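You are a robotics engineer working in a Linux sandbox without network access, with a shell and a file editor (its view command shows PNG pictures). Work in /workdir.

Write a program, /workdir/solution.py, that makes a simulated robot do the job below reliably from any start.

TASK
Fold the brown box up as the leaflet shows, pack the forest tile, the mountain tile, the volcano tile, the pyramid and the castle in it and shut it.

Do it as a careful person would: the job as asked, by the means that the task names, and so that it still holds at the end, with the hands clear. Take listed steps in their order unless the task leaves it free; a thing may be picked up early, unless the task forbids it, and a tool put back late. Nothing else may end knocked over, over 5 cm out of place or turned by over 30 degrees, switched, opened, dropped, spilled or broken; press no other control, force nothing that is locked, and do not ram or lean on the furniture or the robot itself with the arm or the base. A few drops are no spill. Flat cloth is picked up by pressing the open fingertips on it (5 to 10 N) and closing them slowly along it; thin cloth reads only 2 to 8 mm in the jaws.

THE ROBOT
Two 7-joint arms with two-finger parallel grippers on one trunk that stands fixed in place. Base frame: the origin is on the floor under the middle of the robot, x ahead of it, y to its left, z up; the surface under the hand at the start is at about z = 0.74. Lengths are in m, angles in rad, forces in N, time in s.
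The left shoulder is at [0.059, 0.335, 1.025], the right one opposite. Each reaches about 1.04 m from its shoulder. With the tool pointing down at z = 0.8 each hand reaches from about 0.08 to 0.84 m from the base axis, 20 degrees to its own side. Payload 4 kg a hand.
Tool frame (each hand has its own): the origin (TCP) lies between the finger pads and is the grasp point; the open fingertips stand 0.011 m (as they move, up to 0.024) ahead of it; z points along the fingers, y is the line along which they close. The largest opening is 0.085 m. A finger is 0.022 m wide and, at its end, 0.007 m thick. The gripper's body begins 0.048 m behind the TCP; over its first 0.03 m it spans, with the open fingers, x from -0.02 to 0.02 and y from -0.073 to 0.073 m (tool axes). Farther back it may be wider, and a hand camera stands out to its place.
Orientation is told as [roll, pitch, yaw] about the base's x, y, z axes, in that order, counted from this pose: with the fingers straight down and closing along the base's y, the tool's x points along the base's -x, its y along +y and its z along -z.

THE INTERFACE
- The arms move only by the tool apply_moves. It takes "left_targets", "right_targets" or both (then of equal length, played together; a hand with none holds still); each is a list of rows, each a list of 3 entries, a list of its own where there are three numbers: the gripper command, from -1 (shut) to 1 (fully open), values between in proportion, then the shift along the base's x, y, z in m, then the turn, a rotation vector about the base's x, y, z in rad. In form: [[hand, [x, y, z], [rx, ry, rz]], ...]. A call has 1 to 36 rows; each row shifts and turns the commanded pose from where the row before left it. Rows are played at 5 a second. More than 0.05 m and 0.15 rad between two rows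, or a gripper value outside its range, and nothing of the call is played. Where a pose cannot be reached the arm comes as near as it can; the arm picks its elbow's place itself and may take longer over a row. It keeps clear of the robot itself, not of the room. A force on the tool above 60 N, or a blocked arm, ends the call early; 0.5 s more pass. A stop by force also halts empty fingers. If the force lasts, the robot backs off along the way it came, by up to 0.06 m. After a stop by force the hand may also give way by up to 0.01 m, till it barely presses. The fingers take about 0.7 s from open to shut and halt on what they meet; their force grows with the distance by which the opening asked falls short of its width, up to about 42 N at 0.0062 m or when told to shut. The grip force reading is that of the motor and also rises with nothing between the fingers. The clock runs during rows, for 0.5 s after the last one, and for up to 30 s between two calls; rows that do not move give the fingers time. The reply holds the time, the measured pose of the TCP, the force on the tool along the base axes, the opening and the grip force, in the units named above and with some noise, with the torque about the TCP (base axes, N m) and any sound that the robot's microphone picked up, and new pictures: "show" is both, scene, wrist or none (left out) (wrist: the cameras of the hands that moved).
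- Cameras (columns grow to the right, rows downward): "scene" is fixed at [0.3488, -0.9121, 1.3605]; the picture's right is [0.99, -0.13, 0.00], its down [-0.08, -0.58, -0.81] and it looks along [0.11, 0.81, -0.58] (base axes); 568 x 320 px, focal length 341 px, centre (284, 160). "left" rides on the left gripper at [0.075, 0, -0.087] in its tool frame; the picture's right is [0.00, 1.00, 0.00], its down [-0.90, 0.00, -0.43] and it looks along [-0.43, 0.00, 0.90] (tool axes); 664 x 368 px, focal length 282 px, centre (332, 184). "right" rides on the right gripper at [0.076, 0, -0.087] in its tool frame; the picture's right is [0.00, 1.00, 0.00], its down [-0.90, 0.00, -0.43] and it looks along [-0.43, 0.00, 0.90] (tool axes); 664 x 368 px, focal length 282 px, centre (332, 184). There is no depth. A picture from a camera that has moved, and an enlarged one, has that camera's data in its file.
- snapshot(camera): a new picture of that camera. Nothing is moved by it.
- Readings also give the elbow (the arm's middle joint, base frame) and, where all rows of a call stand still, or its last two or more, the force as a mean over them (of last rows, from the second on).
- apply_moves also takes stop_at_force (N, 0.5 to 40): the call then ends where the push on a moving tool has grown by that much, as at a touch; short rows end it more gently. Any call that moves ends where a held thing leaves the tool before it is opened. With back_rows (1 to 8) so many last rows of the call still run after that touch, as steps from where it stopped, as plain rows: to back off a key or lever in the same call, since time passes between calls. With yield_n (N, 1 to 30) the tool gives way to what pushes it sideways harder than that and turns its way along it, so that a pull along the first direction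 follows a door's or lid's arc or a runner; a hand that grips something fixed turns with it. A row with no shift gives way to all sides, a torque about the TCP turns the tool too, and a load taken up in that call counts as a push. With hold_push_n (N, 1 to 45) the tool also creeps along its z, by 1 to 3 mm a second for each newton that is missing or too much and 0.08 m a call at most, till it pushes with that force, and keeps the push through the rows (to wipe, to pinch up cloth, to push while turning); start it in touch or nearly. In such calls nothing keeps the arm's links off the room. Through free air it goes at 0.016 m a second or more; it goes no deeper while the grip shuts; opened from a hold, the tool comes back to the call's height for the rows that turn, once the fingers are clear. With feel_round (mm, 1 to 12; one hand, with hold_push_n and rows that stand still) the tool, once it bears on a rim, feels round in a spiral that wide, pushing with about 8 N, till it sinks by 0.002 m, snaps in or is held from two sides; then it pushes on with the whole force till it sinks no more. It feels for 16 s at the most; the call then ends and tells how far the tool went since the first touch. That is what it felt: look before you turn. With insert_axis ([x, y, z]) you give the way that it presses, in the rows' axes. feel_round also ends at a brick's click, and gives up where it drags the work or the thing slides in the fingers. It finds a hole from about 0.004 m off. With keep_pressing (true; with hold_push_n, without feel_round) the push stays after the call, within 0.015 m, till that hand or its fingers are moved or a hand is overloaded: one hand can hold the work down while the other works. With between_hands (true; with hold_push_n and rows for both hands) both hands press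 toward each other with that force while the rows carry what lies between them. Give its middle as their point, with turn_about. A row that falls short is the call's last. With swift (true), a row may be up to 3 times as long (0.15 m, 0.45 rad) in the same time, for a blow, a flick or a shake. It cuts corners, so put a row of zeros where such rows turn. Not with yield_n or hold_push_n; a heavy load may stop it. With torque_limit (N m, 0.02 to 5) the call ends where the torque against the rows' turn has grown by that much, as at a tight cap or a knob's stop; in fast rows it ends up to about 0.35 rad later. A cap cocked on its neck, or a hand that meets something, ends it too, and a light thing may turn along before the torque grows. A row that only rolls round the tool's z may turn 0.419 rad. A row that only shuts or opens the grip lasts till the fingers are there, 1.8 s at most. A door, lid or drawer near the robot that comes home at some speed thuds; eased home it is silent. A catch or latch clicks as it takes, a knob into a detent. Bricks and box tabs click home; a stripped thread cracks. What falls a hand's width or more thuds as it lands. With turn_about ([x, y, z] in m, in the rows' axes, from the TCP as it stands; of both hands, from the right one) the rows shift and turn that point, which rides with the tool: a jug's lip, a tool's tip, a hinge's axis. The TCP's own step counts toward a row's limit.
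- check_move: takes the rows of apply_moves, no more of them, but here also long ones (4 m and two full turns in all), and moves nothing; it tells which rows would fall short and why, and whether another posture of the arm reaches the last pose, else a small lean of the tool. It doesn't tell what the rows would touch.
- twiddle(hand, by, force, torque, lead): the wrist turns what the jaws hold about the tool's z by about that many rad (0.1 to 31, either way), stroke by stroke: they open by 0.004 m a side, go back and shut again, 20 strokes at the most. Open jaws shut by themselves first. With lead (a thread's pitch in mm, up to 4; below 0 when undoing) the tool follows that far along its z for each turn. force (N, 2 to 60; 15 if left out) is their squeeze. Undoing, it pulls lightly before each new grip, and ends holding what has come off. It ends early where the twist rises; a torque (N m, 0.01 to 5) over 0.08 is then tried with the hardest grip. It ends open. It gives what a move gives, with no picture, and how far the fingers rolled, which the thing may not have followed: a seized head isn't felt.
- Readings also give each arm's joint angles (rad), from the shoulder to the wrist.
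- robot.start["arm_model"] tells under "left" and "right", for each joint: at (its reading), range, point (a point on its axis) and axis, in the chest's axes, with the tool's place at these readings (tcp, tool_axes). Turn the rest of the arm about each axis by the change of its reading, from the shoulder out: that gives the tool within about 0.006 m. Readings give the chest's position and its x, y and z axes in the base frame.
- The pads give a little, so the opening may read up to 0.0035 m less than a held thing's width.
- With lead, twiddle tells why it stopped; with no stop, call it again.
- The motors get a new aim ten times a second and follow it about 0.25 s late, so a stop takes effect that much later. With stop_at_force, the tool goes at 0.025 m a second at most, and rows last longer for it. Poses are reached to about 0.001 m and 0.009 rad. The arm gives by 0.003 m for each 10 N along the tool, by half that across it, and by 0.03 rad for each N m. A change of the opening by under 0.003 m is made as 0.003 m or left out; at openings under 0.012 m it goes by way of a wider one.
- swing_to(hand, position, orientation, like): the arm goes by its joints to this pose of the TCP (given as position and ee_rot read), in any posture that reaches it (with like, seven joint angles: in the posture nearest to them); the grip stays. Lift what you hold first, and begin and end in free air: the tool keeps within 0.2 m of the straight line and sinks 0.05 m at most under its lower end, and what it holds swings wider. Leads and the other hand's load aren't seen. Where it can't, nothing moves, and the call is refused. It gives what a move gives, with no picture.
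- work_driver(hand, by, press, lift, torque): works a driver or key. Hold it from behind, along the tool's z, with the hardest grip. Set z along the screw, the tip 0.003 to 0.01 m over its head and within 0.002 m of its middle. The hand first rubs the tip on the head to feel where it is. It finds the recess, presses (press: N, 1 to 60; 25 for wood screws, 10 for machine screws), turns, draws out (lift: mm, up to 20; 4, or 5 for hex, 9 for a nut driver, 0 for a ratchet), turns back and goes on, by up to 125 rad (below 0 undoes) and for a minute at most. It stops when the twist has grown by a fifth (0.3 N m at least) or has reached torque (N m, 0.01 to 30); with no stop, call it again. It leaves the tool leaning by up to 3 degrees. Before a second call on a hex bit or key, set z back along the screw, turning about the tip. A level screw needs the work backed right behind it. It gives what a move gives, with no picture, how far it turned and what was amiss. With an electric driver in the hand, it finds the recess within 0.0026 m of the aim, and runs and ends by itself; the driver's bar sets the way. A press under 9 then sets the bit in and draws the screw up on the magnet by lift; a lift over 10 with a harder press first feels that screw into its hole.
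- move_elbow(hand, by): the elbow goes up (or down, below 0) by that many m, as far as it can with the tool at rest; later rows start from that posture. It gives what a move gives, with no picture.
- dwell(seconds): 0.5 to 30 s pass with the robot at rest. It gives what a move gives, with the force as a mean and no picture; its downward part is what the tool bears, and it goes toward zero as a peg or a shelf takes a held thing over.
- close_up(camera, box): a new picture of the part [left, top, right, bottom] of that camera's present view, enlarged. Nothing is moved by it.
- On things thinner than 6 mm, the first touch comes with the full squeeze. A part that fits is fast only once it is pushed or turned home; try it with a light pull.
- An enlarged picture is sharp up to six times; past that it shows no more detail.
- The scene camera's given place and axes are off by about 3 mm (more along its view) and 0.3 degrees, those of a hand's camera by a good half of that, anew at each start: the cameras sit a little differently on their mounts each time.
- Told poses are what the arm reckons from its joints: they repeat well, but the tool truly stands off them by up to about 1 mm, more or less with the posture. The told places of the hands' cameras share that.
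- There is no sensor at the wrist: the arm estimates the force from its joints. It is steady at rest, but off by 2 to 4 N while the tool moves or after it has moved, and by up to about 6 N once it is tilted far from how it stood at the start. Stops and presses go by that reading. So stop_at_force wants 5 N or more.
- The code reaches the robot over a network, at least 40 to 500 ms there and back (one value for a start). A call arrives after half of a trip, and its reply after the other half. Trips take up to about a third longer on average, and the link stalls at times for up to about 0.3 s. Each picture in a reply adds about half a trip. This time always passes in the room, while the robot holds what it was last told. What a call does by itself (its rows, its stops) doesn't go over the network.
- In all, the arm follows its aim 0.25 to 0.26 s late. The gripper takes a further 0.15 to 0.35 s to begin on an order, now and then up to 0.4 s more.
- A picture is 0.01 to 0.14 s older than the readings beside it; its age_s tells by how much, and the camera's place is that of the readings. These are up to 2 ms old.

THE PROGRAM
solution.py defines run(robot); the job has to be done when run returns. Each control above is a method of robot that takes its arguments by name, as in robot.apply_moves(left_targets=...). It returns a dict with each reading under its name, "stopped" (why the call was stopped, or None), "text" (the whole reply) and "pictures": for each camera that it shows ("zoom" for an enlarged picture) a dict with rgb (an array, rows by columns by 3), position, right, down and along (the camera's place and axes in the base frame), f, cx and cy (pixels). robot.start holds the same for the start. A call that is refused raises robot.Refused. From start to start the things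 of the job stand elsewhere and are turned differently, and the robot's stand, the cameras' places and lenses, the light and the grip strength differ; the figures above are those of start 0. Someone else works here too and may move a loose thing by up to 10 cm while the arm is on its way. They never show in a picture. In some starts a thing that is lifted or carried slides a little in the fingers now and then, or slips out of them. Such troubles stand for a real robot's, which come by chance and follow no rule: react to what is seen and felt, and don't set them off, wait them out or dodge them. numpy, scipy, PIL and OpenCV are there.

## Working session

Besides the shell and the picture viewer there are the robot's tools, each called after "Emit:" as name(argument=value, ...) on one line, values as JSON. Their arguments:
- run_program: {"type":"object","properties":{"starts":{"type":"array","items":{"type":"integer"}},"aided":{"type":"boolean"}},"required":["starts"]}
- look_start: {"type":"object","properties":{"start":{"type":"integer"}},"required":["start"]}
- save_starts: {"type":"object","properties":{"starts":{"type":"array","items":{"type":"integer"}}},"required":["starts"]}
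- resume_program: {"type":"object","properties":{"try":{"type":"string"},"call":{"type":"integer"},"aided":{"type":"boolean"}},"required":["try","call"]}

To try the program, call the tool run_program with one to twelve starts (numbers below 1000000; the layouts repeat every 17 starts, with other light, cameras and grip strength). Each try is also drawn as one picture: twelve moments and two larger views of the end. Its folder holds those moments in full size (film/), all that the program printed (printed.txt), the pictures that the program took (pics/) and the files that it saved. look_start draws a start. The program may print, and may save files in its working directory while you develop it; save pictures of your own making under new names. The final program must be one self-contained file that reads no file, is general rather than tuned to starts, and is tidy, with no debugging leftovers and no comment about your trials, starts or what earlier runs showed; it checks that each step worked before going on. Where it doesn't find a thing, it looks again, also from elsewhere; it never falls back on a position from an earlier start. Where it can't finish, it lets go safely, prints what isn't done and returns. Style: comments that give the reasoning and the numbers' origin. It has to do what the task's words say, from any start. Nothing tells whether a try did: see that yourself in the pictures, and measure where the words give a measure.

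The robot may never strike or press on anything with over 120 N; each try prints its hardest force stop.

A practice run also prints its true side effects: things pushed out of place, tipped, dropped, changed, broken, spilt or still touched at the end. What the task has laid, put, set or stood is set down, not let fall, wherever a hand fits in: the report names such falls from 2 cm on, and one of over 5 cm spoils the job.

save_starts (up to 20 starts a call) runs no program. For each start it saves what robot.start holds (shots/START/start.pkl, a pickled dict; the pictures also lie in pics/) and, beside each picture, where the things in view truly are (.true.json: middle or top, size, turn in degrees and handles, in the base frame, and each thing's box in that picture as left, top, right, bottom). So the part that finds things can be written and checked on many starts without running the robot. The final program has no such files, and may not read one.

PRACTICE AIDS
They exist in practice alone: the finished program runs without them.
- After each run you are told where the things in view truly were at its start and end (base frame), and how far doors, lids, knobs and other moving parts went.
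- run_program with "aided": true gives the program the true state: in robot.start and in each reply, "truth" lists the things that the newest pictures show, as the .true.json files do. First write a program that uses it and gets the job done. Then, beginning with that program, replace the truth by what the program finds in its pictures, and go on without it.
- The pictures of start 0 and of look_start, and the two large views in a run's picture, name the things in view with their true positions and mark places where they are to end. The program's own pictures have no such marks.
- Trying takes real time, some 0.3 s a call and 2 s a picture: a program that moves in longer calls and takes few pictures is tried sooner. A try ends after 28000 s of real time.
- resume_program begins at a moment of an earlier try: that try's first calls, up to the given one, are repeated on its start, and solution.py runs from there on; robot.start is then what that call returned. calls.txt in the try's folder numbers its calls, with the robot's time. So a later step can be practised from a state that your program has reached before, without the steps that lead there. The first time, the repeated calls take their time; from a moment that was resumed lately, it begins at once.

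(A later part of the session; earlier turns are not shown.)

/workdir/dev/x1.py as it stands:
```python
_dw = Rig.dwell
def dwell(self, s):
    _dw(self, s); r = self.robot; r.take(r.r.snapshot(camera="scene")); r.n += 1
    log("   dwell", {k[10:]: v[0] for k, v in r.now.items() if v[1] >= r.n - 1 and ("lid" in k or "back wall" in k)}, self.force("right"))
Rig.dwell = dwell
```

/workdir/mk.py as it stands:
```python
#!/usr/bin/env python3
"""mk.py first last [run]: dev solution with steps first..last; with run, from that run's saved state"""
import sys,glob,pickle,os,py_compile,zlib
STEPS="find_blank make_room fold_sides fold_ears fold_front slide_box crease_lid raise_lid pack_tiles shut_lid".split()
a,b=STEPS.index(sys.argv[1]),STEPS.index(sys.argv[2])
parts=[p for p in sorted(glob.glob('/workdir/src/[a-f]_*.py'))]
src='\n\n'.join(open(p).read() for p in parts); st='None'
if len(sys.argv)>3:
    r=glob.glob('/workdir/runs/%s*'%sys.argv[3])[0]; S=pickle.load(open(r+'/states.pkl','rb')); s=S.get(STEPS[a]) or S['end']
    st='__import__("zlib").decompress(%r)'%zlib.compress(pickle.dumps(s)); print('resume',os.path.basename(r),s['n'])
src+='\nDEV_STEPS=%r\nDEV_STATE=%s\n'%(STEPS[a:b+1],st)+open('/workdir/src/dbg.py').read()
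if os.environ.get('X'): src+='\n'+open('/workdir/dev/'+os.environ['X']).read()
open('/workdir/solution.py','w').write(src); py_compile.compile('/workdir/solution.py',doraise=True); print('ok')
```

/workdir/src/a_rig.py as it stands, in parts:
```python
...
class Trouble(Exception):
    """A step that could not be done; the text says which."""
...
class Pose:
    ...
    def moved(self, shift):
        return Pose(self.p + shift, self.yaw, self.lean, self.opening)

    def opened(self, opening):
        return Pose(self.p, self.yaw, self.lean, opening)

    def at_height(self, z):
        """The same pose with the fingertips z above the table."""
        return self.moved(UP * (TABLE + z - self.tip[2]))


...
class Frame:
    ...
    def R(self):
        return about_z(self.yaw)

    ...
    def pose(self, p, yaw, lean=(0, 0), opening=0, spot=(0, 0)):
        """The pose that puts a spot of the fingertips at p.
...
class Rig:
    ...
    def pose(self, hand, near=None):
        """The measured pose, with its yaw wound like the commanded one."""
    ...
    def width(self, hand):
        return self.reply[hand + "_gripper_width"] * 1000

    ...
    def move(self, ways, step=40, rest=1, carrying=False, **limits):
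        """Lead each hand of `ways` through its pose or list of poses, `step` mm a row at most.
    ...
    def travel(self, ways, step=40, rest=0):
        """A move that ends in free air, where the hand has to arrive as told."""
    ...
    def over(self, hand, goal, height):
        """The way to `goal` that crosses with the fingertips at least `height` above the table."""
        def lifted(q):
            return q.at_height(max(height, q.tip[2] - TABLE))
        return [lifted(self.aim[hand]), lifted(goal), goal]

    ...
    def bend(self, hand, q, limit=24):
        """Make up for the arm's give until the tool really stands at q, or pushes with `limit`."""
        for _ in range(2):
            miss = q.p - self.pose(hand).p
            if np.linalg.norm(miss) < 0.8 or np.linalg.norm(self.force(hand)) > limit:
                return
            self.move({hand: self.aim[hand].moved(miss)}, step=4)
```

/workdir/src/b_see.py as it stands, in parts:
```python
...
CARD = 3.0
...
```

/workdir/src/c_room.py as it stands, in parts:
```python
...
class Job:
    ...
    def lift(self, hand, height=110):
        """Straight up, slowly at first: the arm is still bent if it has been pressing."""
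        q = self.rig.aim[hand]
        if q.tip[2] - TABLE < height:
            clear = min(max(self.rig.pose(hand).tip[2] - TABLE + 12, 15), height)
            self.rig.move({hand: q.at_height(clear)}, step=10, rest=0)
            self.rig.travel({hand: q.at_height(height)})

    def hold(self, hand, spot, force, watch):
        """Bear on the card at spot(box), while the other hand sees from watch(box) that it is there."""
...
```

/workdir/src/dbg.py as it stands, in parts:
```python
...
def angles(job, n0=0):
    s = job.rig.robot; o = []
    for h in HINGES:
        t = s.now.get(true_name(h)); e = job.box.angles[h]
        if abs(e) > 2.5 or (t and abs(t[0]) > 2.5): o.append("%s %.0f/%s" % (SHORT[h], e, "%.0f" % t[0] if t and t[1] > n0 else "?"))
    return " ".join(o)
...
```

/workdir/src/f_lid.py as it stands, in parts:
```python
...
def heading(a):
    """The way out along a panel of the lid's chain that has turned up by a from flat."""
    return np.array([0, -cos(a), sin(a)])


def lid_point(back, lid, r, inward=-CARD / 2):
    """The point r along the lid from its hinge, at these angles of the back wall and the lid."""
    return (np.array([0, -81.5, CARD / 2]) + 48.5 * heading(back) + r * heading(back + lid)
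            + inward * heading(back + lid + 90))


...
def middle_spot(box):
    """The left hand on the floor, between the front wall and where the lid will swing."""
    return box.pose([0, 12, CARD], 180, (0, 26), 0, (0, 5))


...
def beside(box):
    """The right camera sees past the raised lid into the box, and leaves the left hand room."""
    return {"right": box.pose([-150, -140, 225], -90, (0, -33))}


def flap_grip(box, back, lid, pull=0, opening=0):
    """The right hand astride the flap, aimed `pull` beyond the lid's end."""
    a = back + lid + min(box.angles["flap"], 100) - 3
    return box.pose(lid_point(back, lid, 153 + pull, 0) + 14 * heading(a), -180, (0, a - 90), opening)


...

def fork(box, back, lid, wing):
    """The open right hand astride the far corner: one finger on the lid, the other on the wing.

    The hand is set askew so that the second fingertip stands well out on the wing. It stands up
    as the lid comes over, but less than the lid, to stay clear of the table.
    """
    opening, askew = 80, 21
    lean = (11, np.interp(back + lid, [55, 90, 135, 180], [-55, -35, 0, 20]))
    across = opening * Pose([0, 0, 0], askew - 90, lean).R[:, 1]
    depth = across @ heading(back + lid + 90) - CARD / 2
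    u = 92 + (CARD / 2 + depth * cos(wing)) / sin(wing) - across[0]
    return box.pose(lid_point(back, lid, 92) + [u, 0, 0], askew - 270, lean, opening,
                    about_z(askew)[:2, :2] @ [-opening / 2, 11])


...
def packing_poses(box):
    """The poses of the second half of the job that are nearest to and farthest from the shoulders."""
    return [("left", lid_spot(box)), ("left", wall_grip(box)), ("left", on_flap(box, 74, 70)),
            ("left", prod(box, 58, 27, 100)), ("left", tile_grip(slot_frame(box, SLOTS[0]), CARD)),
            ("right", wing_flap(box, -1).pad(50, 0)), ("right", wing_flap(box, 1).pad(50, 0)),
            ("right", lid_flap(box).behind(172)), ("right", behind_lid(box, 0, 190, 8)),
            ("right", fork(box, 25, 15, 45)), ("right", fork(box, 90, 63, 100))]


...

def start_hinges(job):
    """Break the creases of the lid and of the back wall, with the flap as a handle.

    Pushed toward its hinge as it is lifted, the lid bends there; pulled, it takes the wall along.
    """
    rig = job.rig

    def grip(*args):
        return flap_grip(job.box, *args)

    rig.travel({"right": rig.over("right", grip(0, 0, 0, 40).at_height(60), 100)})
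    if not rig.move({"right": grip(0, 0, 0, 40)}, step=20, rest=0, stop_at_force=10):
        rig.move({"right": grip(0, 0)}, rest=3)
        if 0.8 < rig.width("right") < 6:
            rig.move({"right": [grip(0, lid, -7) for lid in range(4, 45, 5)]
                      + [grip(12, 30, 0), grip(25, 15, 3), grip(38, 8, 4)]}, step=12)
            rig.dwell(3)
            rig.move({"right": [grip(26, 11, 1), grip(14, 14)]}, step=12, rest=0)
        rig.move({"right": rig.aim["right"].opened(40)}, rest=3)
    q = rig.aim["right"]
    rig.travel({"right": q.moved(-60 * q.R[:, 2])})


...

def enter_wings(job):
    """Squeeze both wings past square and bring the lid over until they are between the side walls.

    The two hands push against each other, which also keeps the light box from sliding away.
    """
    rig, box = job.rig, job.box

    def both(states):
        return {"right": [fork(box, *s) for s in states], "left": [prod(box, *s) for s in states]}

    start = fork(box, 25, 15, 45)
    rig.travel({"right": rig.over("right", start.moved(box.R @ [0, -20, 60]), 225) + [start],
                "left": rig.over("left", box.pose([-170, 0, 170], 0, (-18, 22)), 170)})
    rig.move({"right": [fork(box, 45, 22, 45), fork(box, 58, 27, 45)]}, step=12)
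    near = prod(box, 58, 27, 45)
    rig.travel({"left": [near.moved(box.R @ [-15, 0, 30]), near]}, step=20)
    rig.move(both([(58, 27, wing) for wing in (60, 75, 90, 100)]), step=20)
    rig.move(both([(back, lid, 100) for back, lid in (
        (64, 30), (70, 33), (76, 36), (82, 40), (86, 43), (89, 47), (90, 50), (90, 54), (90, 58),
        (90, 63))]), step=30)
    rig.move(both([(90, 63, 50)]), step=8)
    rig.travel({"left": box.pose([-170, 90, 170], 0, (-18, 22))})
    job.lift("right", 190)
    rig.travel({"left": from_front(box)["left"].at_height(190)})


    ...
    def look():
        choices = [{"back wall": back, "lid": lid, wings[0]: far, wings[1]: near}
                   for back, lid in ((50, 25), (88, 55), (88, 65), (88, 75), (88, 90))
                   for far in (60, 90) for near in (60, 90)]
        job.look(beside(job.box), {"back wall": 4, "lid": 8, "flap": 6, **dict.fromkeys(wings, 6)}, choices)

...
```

Emit:
resume_program(try="057_start47", call=219, aided=true)

```text
start 47: the program ran to its end; ended at 722 s after 54 calls; force stops 0; side effects: tile box is still touched; tile box roll is still touched; picture: runs/060_start47/film.png
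truly, at the start (base frame, m): brown box middle [0.548, -0.238, 0.741], turned 178.0 degrees; forest tile middle [0.51, 0.067, 0.756], turned 163.0 degrees; brown box inside top [0.548, -0.24, 0.743], turned 178.0 degrees; mountain tile middle [0.591, 0.041, 0.756], turned 163.0 degrees; volcano tile middle [0.672, 0.016, 0.756], turned 163.0 degrees; pyramid middle [0.572, 0.131, 0.756], turned 163.0 degrees; castle middle [0.657, 0.104, 0.756], turned 163.0 degrees; tile board middle [0.603, 0.08, 0.743], turned -107.0 degrees; brown box right front ear middle [0.431, -0.127, 0.741], turned to -0.0 degrees (shut 90.0, open 0.0); brown box right side middle [0.427, -0.234, 0.741], turned to 0.0 degrees (shut 90.0, open 0.0); brown box front wall middle [0.552, -0.132, 0.741], turned to -0.0 degrees (shut 90.0, open 0.0); brown box wall top middle [0.553, -0.104, 0.741], turned to -0.0 degrees (shut 90.0, open 0.0); brown box right back ear middle [0.424, -0.34, 0.741], turned to 0.0 degrees (shut 90.0, open 0.0); brown box inner wall middle [0.553, -0.077, 0.741], turned to -0.0 degrees (shut 90.0, open 0.0); brown box back wall middle [0.545, -0.345, 0.741], turned to -0.0 degrees (shut 90.0, open 0.0); flannel middle [0.776, 0.3, 0.756], its own corners [[0.892, 0.35, 0.741], [0.828, 0.267, 0.741], [0.698, 0.231, 0.741], [0.702, 0.381, 0.741]], 33% lying open
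truly, at the end (base frame, m): brown box middle [0.548, -0.137, 0.741], turned -179.0 degrees; forest tile middle [0.51, 0.067, 0.756], turned 163.0 degrees; brown box inside top [0.548, -0.138, 0.743], turned -179.0 degrees; brown box inner wall middle [0.546, -0.062, 0.766], turned to 84.2 degrees (shut 90.0, open 0.0); brown box front wall middle [0.546, -0.055, 0.766], turned to 89.5 degrees (shut 90.0, open 0.0); brown box wall top middle [0.546, -0.058, 0.79], turned to 94.9 degrees (shut 90.0, open 0.0); brown box left side middle [0.644, -0.135, 0.766], turned to 89.8 degrees (shut 90.0, open 0.0); brown box right side middle [0.451, -0.138, 0.766], turned to 89.8 degrees (shut 90.0, open 0.0); brown box left back ear middle [0.618, -0.216, 0.766], turned to 85.6 degrees (shut 90.0, open 0.0); brown box right back ear middle [0.48, -0.218, 0.766], turned to 85.5 degrees (shut 90.0, open 0.0); brown box back wall middle [0.549, -0.243, 0.745], turned to 8.3 degrees (shut 90.0, open 0.0); brown box lid middle [0.55, -0.282, 0.824], turned to 69.8 degrees (shut 90.0, open 0.0); brown box right lid wing middle [0.446, -0.27, 0.83], turned to 52.9 degrees (shut 90.0, open 0.0); brown box lid flap middle [0.55, -0.28, 0.907], turned to 76.3 degrees (shut 90.0, open 0.0); brown box left lid wing middle [0.653, -0.266, 0.83], turned to 53.3 degrees (shut 90.0, open 0.0); tile board middle [0.603, 0.08, 0.743], turned -107.0 degrees
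truly, parts that move: brown box right front ear turns from 90 (shut) to 0 (open) degrees: -0 at the start, -0 to -0 on the way, -0 at the end; brown box right side turns from 90 (shut) to 0 (open) degrees: 0 at the start, 0 to 89.8 on the way, 89.8 at the end; brown box front wall turns from 90 (shut) to 0 (open) degrees: -0 at the start, -0 to 89.7 on the way, 89.5 at the end; brown box wall top turns from 90 (shut) to 0 (open) degrees: -0 at the start, -0 to 95.1 on the way, 94.9 at the end; brown box right back ear turns from 90 (shut) to 0 (open) degrees: 0 at the start, 0 to 85.7 on the way, 85.5 at the end; brown box inner wall turns from 90 (shut) to 0 (open) degrees: -0 at the start, -0 to 96.8 on the way, 84.2 at the end; brown box back wall turns from 90 (shut) to 0 (open) degrees: -0 at the start, -3.2 to 14.9 on the way, 8.3 at the end; brown box lid turns from 90 (shut) to 0 (open) degrees: 0 at the start, -0.1 to 120.7 on the way, 69.8 at the end
FAILED in raise_lid #273 Trouble('the back wall does not stay up')
```

```bash
cd /workdir && sed -i 's/| grep -v/| grep -v "changed by as much" | grep -v/' L && ./L 060
```

```text
== raise_lid #219 t=519
  look #221 [ 547.4 -151.5    0.2] err [ 0.4 -0.5  0.2] flap 98/95 fW 54/54 nW 54/?
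     #224 l F[-0.5 -3.9 31.4] e[ 8.7 -5.1 28.7] w0.0
     #225 l F[-0.4 -4.2 30.3] e[ 8.  -4.7 26.3] w0.0
  look #227 [ 547.  -151.2    0.2] err [ 0.  -0.2  0.2] flap 98/95 fW 54/? nW 54/53
   dwell {'back wall': 13.8, 'lid': 29.1, 'lid flap': 92.3, 'right lid wing': 53.1, 'left lid wing': 53.5} [-2.1  2.  -4.2]
  look #238 [ 547.  -148.3   -0.1] err [ 1.   1.7 -0.1] bw -1/-3 lid 11/11 flap 97/95 fW 54/54 nW 54/53
   dwell {'back wall': 14.9, 'lid': 34.0, 'lid flap': 87.1, 'right lid wing': 53.1, 'left lid wing': 53.5} [-1.6  0.8 -3. ]
  look #249 [ 546.9 -146.7   -0.4] err [ 0.9  1.3 -0.4] lid 15/15 flap 97/? fW 54/54 nW 54/53
     #252 r F[  0.4 -16.1   5.4] e[  1.9 -10.5   1.5] w0.0
   dwell {'back wall': 11.8, 'lid': 114.9, 'lid flap': 75.2, 'right lid wing': 53.0, 'left lid wing': 53.4} [  0.6 -15.3   5.3]
  look #257 [ 547.4 -140.6   -0.1] err [ 0.4  1.4 -0.1] bw 7/8 lid 66/65 flap 97/76 fW 53/53 nW 54/53
     #260 r F[ -0.9 -15.4   4.6] e[  0.4 -10.8   0.6] w0.0
   dwell {'back wall': 8.3, 'lid': 120.6, 'lid flap': 58.2, 'right lid wing': 53.0, 'left lid wing': 53.4} [ -0.3 -14.3   4.4]
  look #265 [ 547.8 -138.8   -0.1] err [ 0.8  1.2 -1.1] bw 12/8 lid 66/70 flap 97/76 fW 52/53 nW 54/53
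     #268 r F[  0.5 -13.8   5.5] e[ -0.3 -10.    0.8] w0.0
   dwell {'back wall': 8.3, 'lid': 119.7, 'lid flap': 63.3, 'right lid wing': 52.9, 'left lid wing': 53.4} [  0.8 -13.3   5.5]
  look #273 [ 547.7 -135.8    0.1] err [-0.3  1.2 -0.9] bw 16/8 lid 61/70 flap 97/76 fW 52/53 nW 54/53
Traceback (most recent call last):
  File "solution.py", line 1609, in run
  File "solution.py", line 1427, in raise_lid
<run_path>.Trouble: the back wall does not stay up

FAILED in raise_lid #273 Trouble('the back wall does not stay up')
```

```bash
cd /workdir && python3 - <<'E'
p='src/f_lid.py'
s=open(p).read()
s=s.replace('box.pose([0, 12, CARD], 180, (0, 26), 0, (0, 5))','box.pose([0, 12, CARD], 90, (0, 26), 0, (0, 10))')
a=s.index('def flap_grip'); b=s.index('def fork')
s=s[:a]+'''def flap_grip(box, back, opening=0):
    """The right hand astride the flap; as the wall rises it pulls a little, to keep the lid straight."""
    lid = min(back / 2, 8)
    a = back + lid + min(box.angles["flap"], 100) - 3
    return box.pose(lid_point(back, lid, 153 + lid / 2, 0) + 14 * heading(a), -180, (0, a - 90), opening)


def behind_lid(box, back, r, lid=8):
    """The shut right hand on the outside of the lid, laid back so that only its tip touches."""
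    return box.pose(lid_point(back, lid, r), -180, (0, -50), 0, (0, 7))


'''+s[b:]
a=s.index('def start_hinges'); b=s.index('def enter_wings')
s=s[:a]+'''def lift_by_flap(job):
    """Break the back wall's crease, with the flap as a handle.

    The lid's own crease has to stay whole until then: once broken, it would take all the bend.
    """
    rig, box = job.rig, job.box
    rig.travel({"right": rig.over("right", flap_grip(box, 0, 40).at_height(60), 100)})
    if not rig.move({"right": flap_grip(box, 0, 40)}, step=20, rest=0, stop_at_force=10):
        rig.move({"right": flap_grip(box, 0)}, rest=3)
        if 0.8 < rig.width("right") < 6:
            rig.move({"right": [flap_grip(box, back) for back in range(2, 45, 3)]}, step=12)
            rig.dwell(3)
            rig.move({"right": [flap_grip(box, back) for back in (32, 22, 13)]}, step=12, rest=0)
        rig.move({"right": rig.aim["right"].opened(40)}, rest=3)
    q = rig.aim["right"]
    rig.travel({"right": q.moved(-60 * q.R[:, 2])})


def push_back_wall(job):
    """With a fingertip under the lid's end, bring the wall up to square and hold it there."""
    rig, box = job.rig, job.box
    start = max(box.angles["back wall"] + box.angles["lid"] - 16, 2)
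    rig.travel({"right": rig.over("right", behind_lid(box, start, 190, 4), 225)})
    stroke = [behind_lid(box, back, 130, 4) for back in np.linspace(start, 75, 8)] + [behind_lid(box, 90, 125, 12)]
    if not rig.move({"right": stroke}, step=12, stop_at_force=15):
        rig.dwell(10)
    away = rig.aim["right"].moved(box.R @ [0, -190, 0])
    rig.travel({"right": away}, step=25)


def raise_lid(job):
    """The back wall springs back to half, which is just what lets the tiles pass the lid."""
    choices = [{"back wall": back, "lid": lid} for back in range(0, 61, 10) for lid in (0, 15, 30)]
    job.hold("left", middle_spot, 28, over_lid)
    for _ in range(6):
        if job.box.angles["back wall"] + job.box.angles["lid"] < 9:
            lift_by_flap(job)
        else:
            push_back_wall(job)
        job.look(beside(job.box), {"back wall": 10, "lid": 6}, choices)
        if job.box.angles["back wall"] > 32:
            job.lift("left")
            return
    raise Trouble("the back wall does not stay up")


'''+s[b:]
s=s.replace('("right", behind_lid(box, 0, 190, 8))','("right", behind_lid(box, 2, 190, 4))')
open(p,'w').write(s)
E
X=x1.py ./mk.py raise_lid pack_tiles 057_start47
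```

```text
resume 057_start47 219
ok
```

Emit:
resume_program(try="057_start47", call=219, aided=true)

```text
start 47: the program ran to its end; ended at 760 s after 101 calls; force stops 0; side effects: none; picture: runs/061_start47/film.png
truly, at the start (base frame, m): brown box middle [0.548, -0.238, 0.741], turned 178.0 degrees; forest tile middle [0.51, 0.067, 0.756], turned 163.0 degrees; brown box inside top [0.548, -0.24, 0.743], turned 178.0 degrees; mountain tile middle [0.591, 0.041, 0.756], turned 163.0 degrees; volcano tile middle [0.672, 0.016, 0.756], turned 163.0 degrees; pyramid middle [0.572, 0.131, 0.756], turned 163.0 degrees; castle middle [0.657, 0.104, 0.756], turned 163.0 degrees; tile board middle [0.603, 0.08, 0.743], turned -107.0 degrees; brown box right front ear middle [0.431, -0.127, 0.741], turned to -0.0 degrees (shut 90.0, open 0.0); brown box right side middle [0.427, -0.234, 0.741], turned to 0.0 degrees (shut 90.0, open 0.0); brown box front wall middle [0.552, -0.132, 0.741], turned to -0.0 degrees (shut 90.0, open 0.0); brown box wall top middle [0.553, -0.104, 0.741], turned to -0.0 degrees (shut 90.0, open 0.0); brown box right back ear middle [0.424, -0.34, 0.741], turned to 0.0 degrees (shut 90.0, open 0.0); brown box inner wall middle [0.553, -0.077, 0.741], turned to -0.0 degrees (shut 90.0, open 0.0); brown box back wall middle [0.545, -0.345, 0.741], turned to -0.0 degrees (shut 90.0, open 0.0); flannel middle [0.776, 0.3, 0.756], its own corners [[0.892, 0.35, 0.741], [0.828, 0.267, 0.741], [0.698, 0.231, 0.741], [0.702, 0.381, 0.741]], 33% lying open
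truly, at the end (base frame, m): brown box middle [0.543, -0.149, 0.741], turned -179.0 degrees; forest tile middle [0.58, -0.19, 0.753], turned 150.0 degrees; brown box inside top [0.543, -0.15, 0.743], turned -179.0 degrees; mountain tile middle [0.506, -0.19, 0.753], turned 150.0 degrees; volcano tile middle [0.542, -0.151, 0.753], turned 152.0 degrees; pyramid middle [0.579, -0.108, 0.753], turned 150.0 degrees; castle middle [0.504, -0.111, 0.753], turned 150.0 degrees; brown box wall top middle [0.541, -0.07, 0.791], turned to 82.2 degrees (shut 90.0, open 0.0); brown box front wall middle [0.541, -0.067, 0.766], turned to 89.5 degrees (shut 90.0, open 0.0); brown box inner wall middle [0.541, -0.074, 0.767], turned to 96.9 degrees (shut 90.0, open 0.0); brown box right lid wing middle [0.442, -0.32, 0.837], turned to 53.0 degrees (shut 90.0, open 0.0); tile board middle [0.604, 0.079, 0.743], turned -107.0 degrees; brown box lid flap middle [0.546, -0.37, 0.887], turned to 95.1 degrees (shut 90.0, open 0.0); brown box left side middle [0.64, -0.147, 0.766], turned to 88.8 degrees (shut 90.0, open 0.0); brown box right side middle [0.446, -0.15, 0.766], turned to 88.8 degrees (shut 90.0, open 0.0); brown box lid middle [0.545, -0.326, 0.823], turned to -0.4 degrees (shut 90.0, open 0.0)
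truly, parts that move: brown box right front ear turns from 90 (shut) to 0 (open) degrees: -0 at the start, -0 to -0 on the way, -0 at the end; brown box right side turns from 90 (shut) to 0 (open) degrees: 0 at the start, 0 to 88.8 on the way, 88.8 at the end; brown box front wall turns from 90 (shut) to 0 (open) degrees: -0 at the start, -0 to 89.5 on the way, 89.5 at the end; brown box wall top turns from 90 (shut) to 0 (open) degrees: -0 at the start, -0 to 82.3 on the way, 82.2 at the end; brown box right back ear turns from 90 (shut) to 0 (open) degrees: 0 at the start, 0 to 90 on the way, 86.4 at the end; brown box inner wall turns from 90 (shut) to 0 (open) degrees: -0 at the start, -0 to 96.9 on the way, 96.9 at the end; brown box back wall turns from 90 (shut) to 0 (open) degrees: -0 at the start, -0 to 90.5 on the way, 40.7 at the end; brown box lid turns from 90 (shut) to 0 (open) degrees: 0 at the start, -0.4 to 11.2 on the way, -0.4 at the end
done fw 92/90 wt 85/82 iw 95/97 bw 40/41 flap 98/95 fs 93/89 ffe 85/90 fbe 86/86 fW 54/53 ns 89/89 nfe 84/? nbe 86/86 nW 53/53
```

```bash
cd /workdir && ./L 061
```

```text
== raise_lid #219 t=519
  look #221 [ 547.4 -151.5    0.2] err [ 0.4 -0.5  0.2] flap 98/95 fW 54/54 nW 54/?
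     #224 l F[-3.8  1.5 24.1] e[ 7.3 -3.6 21.8] w0.0
  look #226 [ 547.3 -151.2    0.2] err [ 0.3 -0.2  0.2] flap 98/95 fW 54/? nW 54/53
   #230 the right wrist leant on something, up to 17 N
     #230 GAP -2 (row 14/15) end 1
     #230 r F[ -2.    7.  -11.3] e[ 0.4 -0.5 -3.3] w3.3
   dwell {'back wall': 43.9, 'lid': 7.4, 'lid flap': 93.6, 'right lid wing': 53.1, 'left lid wing': 53.5} [ -0.9   7.  -11.1]
   #233 the left wrist leant on something, up to 13 N
  look #237 [ 547.2 -151.     0.1] err [ 0.2  1.  -0.9] bw 14/18 lid 5/-0 flap 98/95 fW 54/54 nW 54/53
   dwell {'back wall': 90.5, 'lid': 11.2, 'lid flap': 95.2, 'right lid wing': 53.0, 'left lid wing': 53.5} [ 1.3 -0.2  0.8]
  look #244 [ 547.2 -151.1    0.1] err [ 0.2  0.9 -0.9] bw 41/42 flap 98/95 fW 54/? nW 54/53
== pack_tiles #246 t=608
  hex #248 l | for 0.13 -2,5 2 z16 | mou 0.11 -2,-0 2 z16 | vol 0.18 -5,4 -3 z16 | pyr 0.11 -2,-0 2 z16 | cas 0.17 -0,-0 2 z16 
  hex #250 l | for 0.14 -2,-2 2 z16 | mou 0.14 -2,-2 2 z16 | pyr 0.06 -0,-2 -3 z16 | cas 0.07 -4,-3 -8 z16 
  look #256 [ 543.  -147.5    0.5] err [ 1.   1.5 -0.5] bw 39/? flap 98/95 fW 54/? nW 54/53
  hex #264 l | mou 0.12 0,0 2 z16 | vol 0.18 0,-0 2 z16 | pyr 0.17 -0,0 2 z16 | cas 0.05 0,-2 2 z16 
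  look #272 [ 543.2 -147.6    0.4] err [ 0.2  1.4 -0.6] bw 40/? flap 98/95 fW 54/? nW 54/53
  hex #280 l | vol 0.15 0,-0 -3 z16 | cas 0.18 -1,0 2 z16 
  look #286 [ 543.2 -147.8    0.5] err [ 0.2  1.2 -0.5] bw 40/? flap 98/95 fW 54/? nW 54/53
  hex #294 l | pyr 0.15 -0,-2 2 z16 | cas 0.18 -1,-2 2 z16 
  look #300 [ 543.1 -147.8    0.6] err [ 0.1  1.2 -0.4] bw 39/? flap 98/95 fW 54/? nW 54/53
  hex #308 l | cas 0.19 -1,0 2 z16 
  look #314 [ 543.1 -147.6    0.4] err [ 0.1  1.4 -0.6] bw 40/? flap 98/95 fW 54/? nW 53/53
== end #320 t=759
done bw 40/41 flap 98/95 fW 54/53 nW 53/53
```

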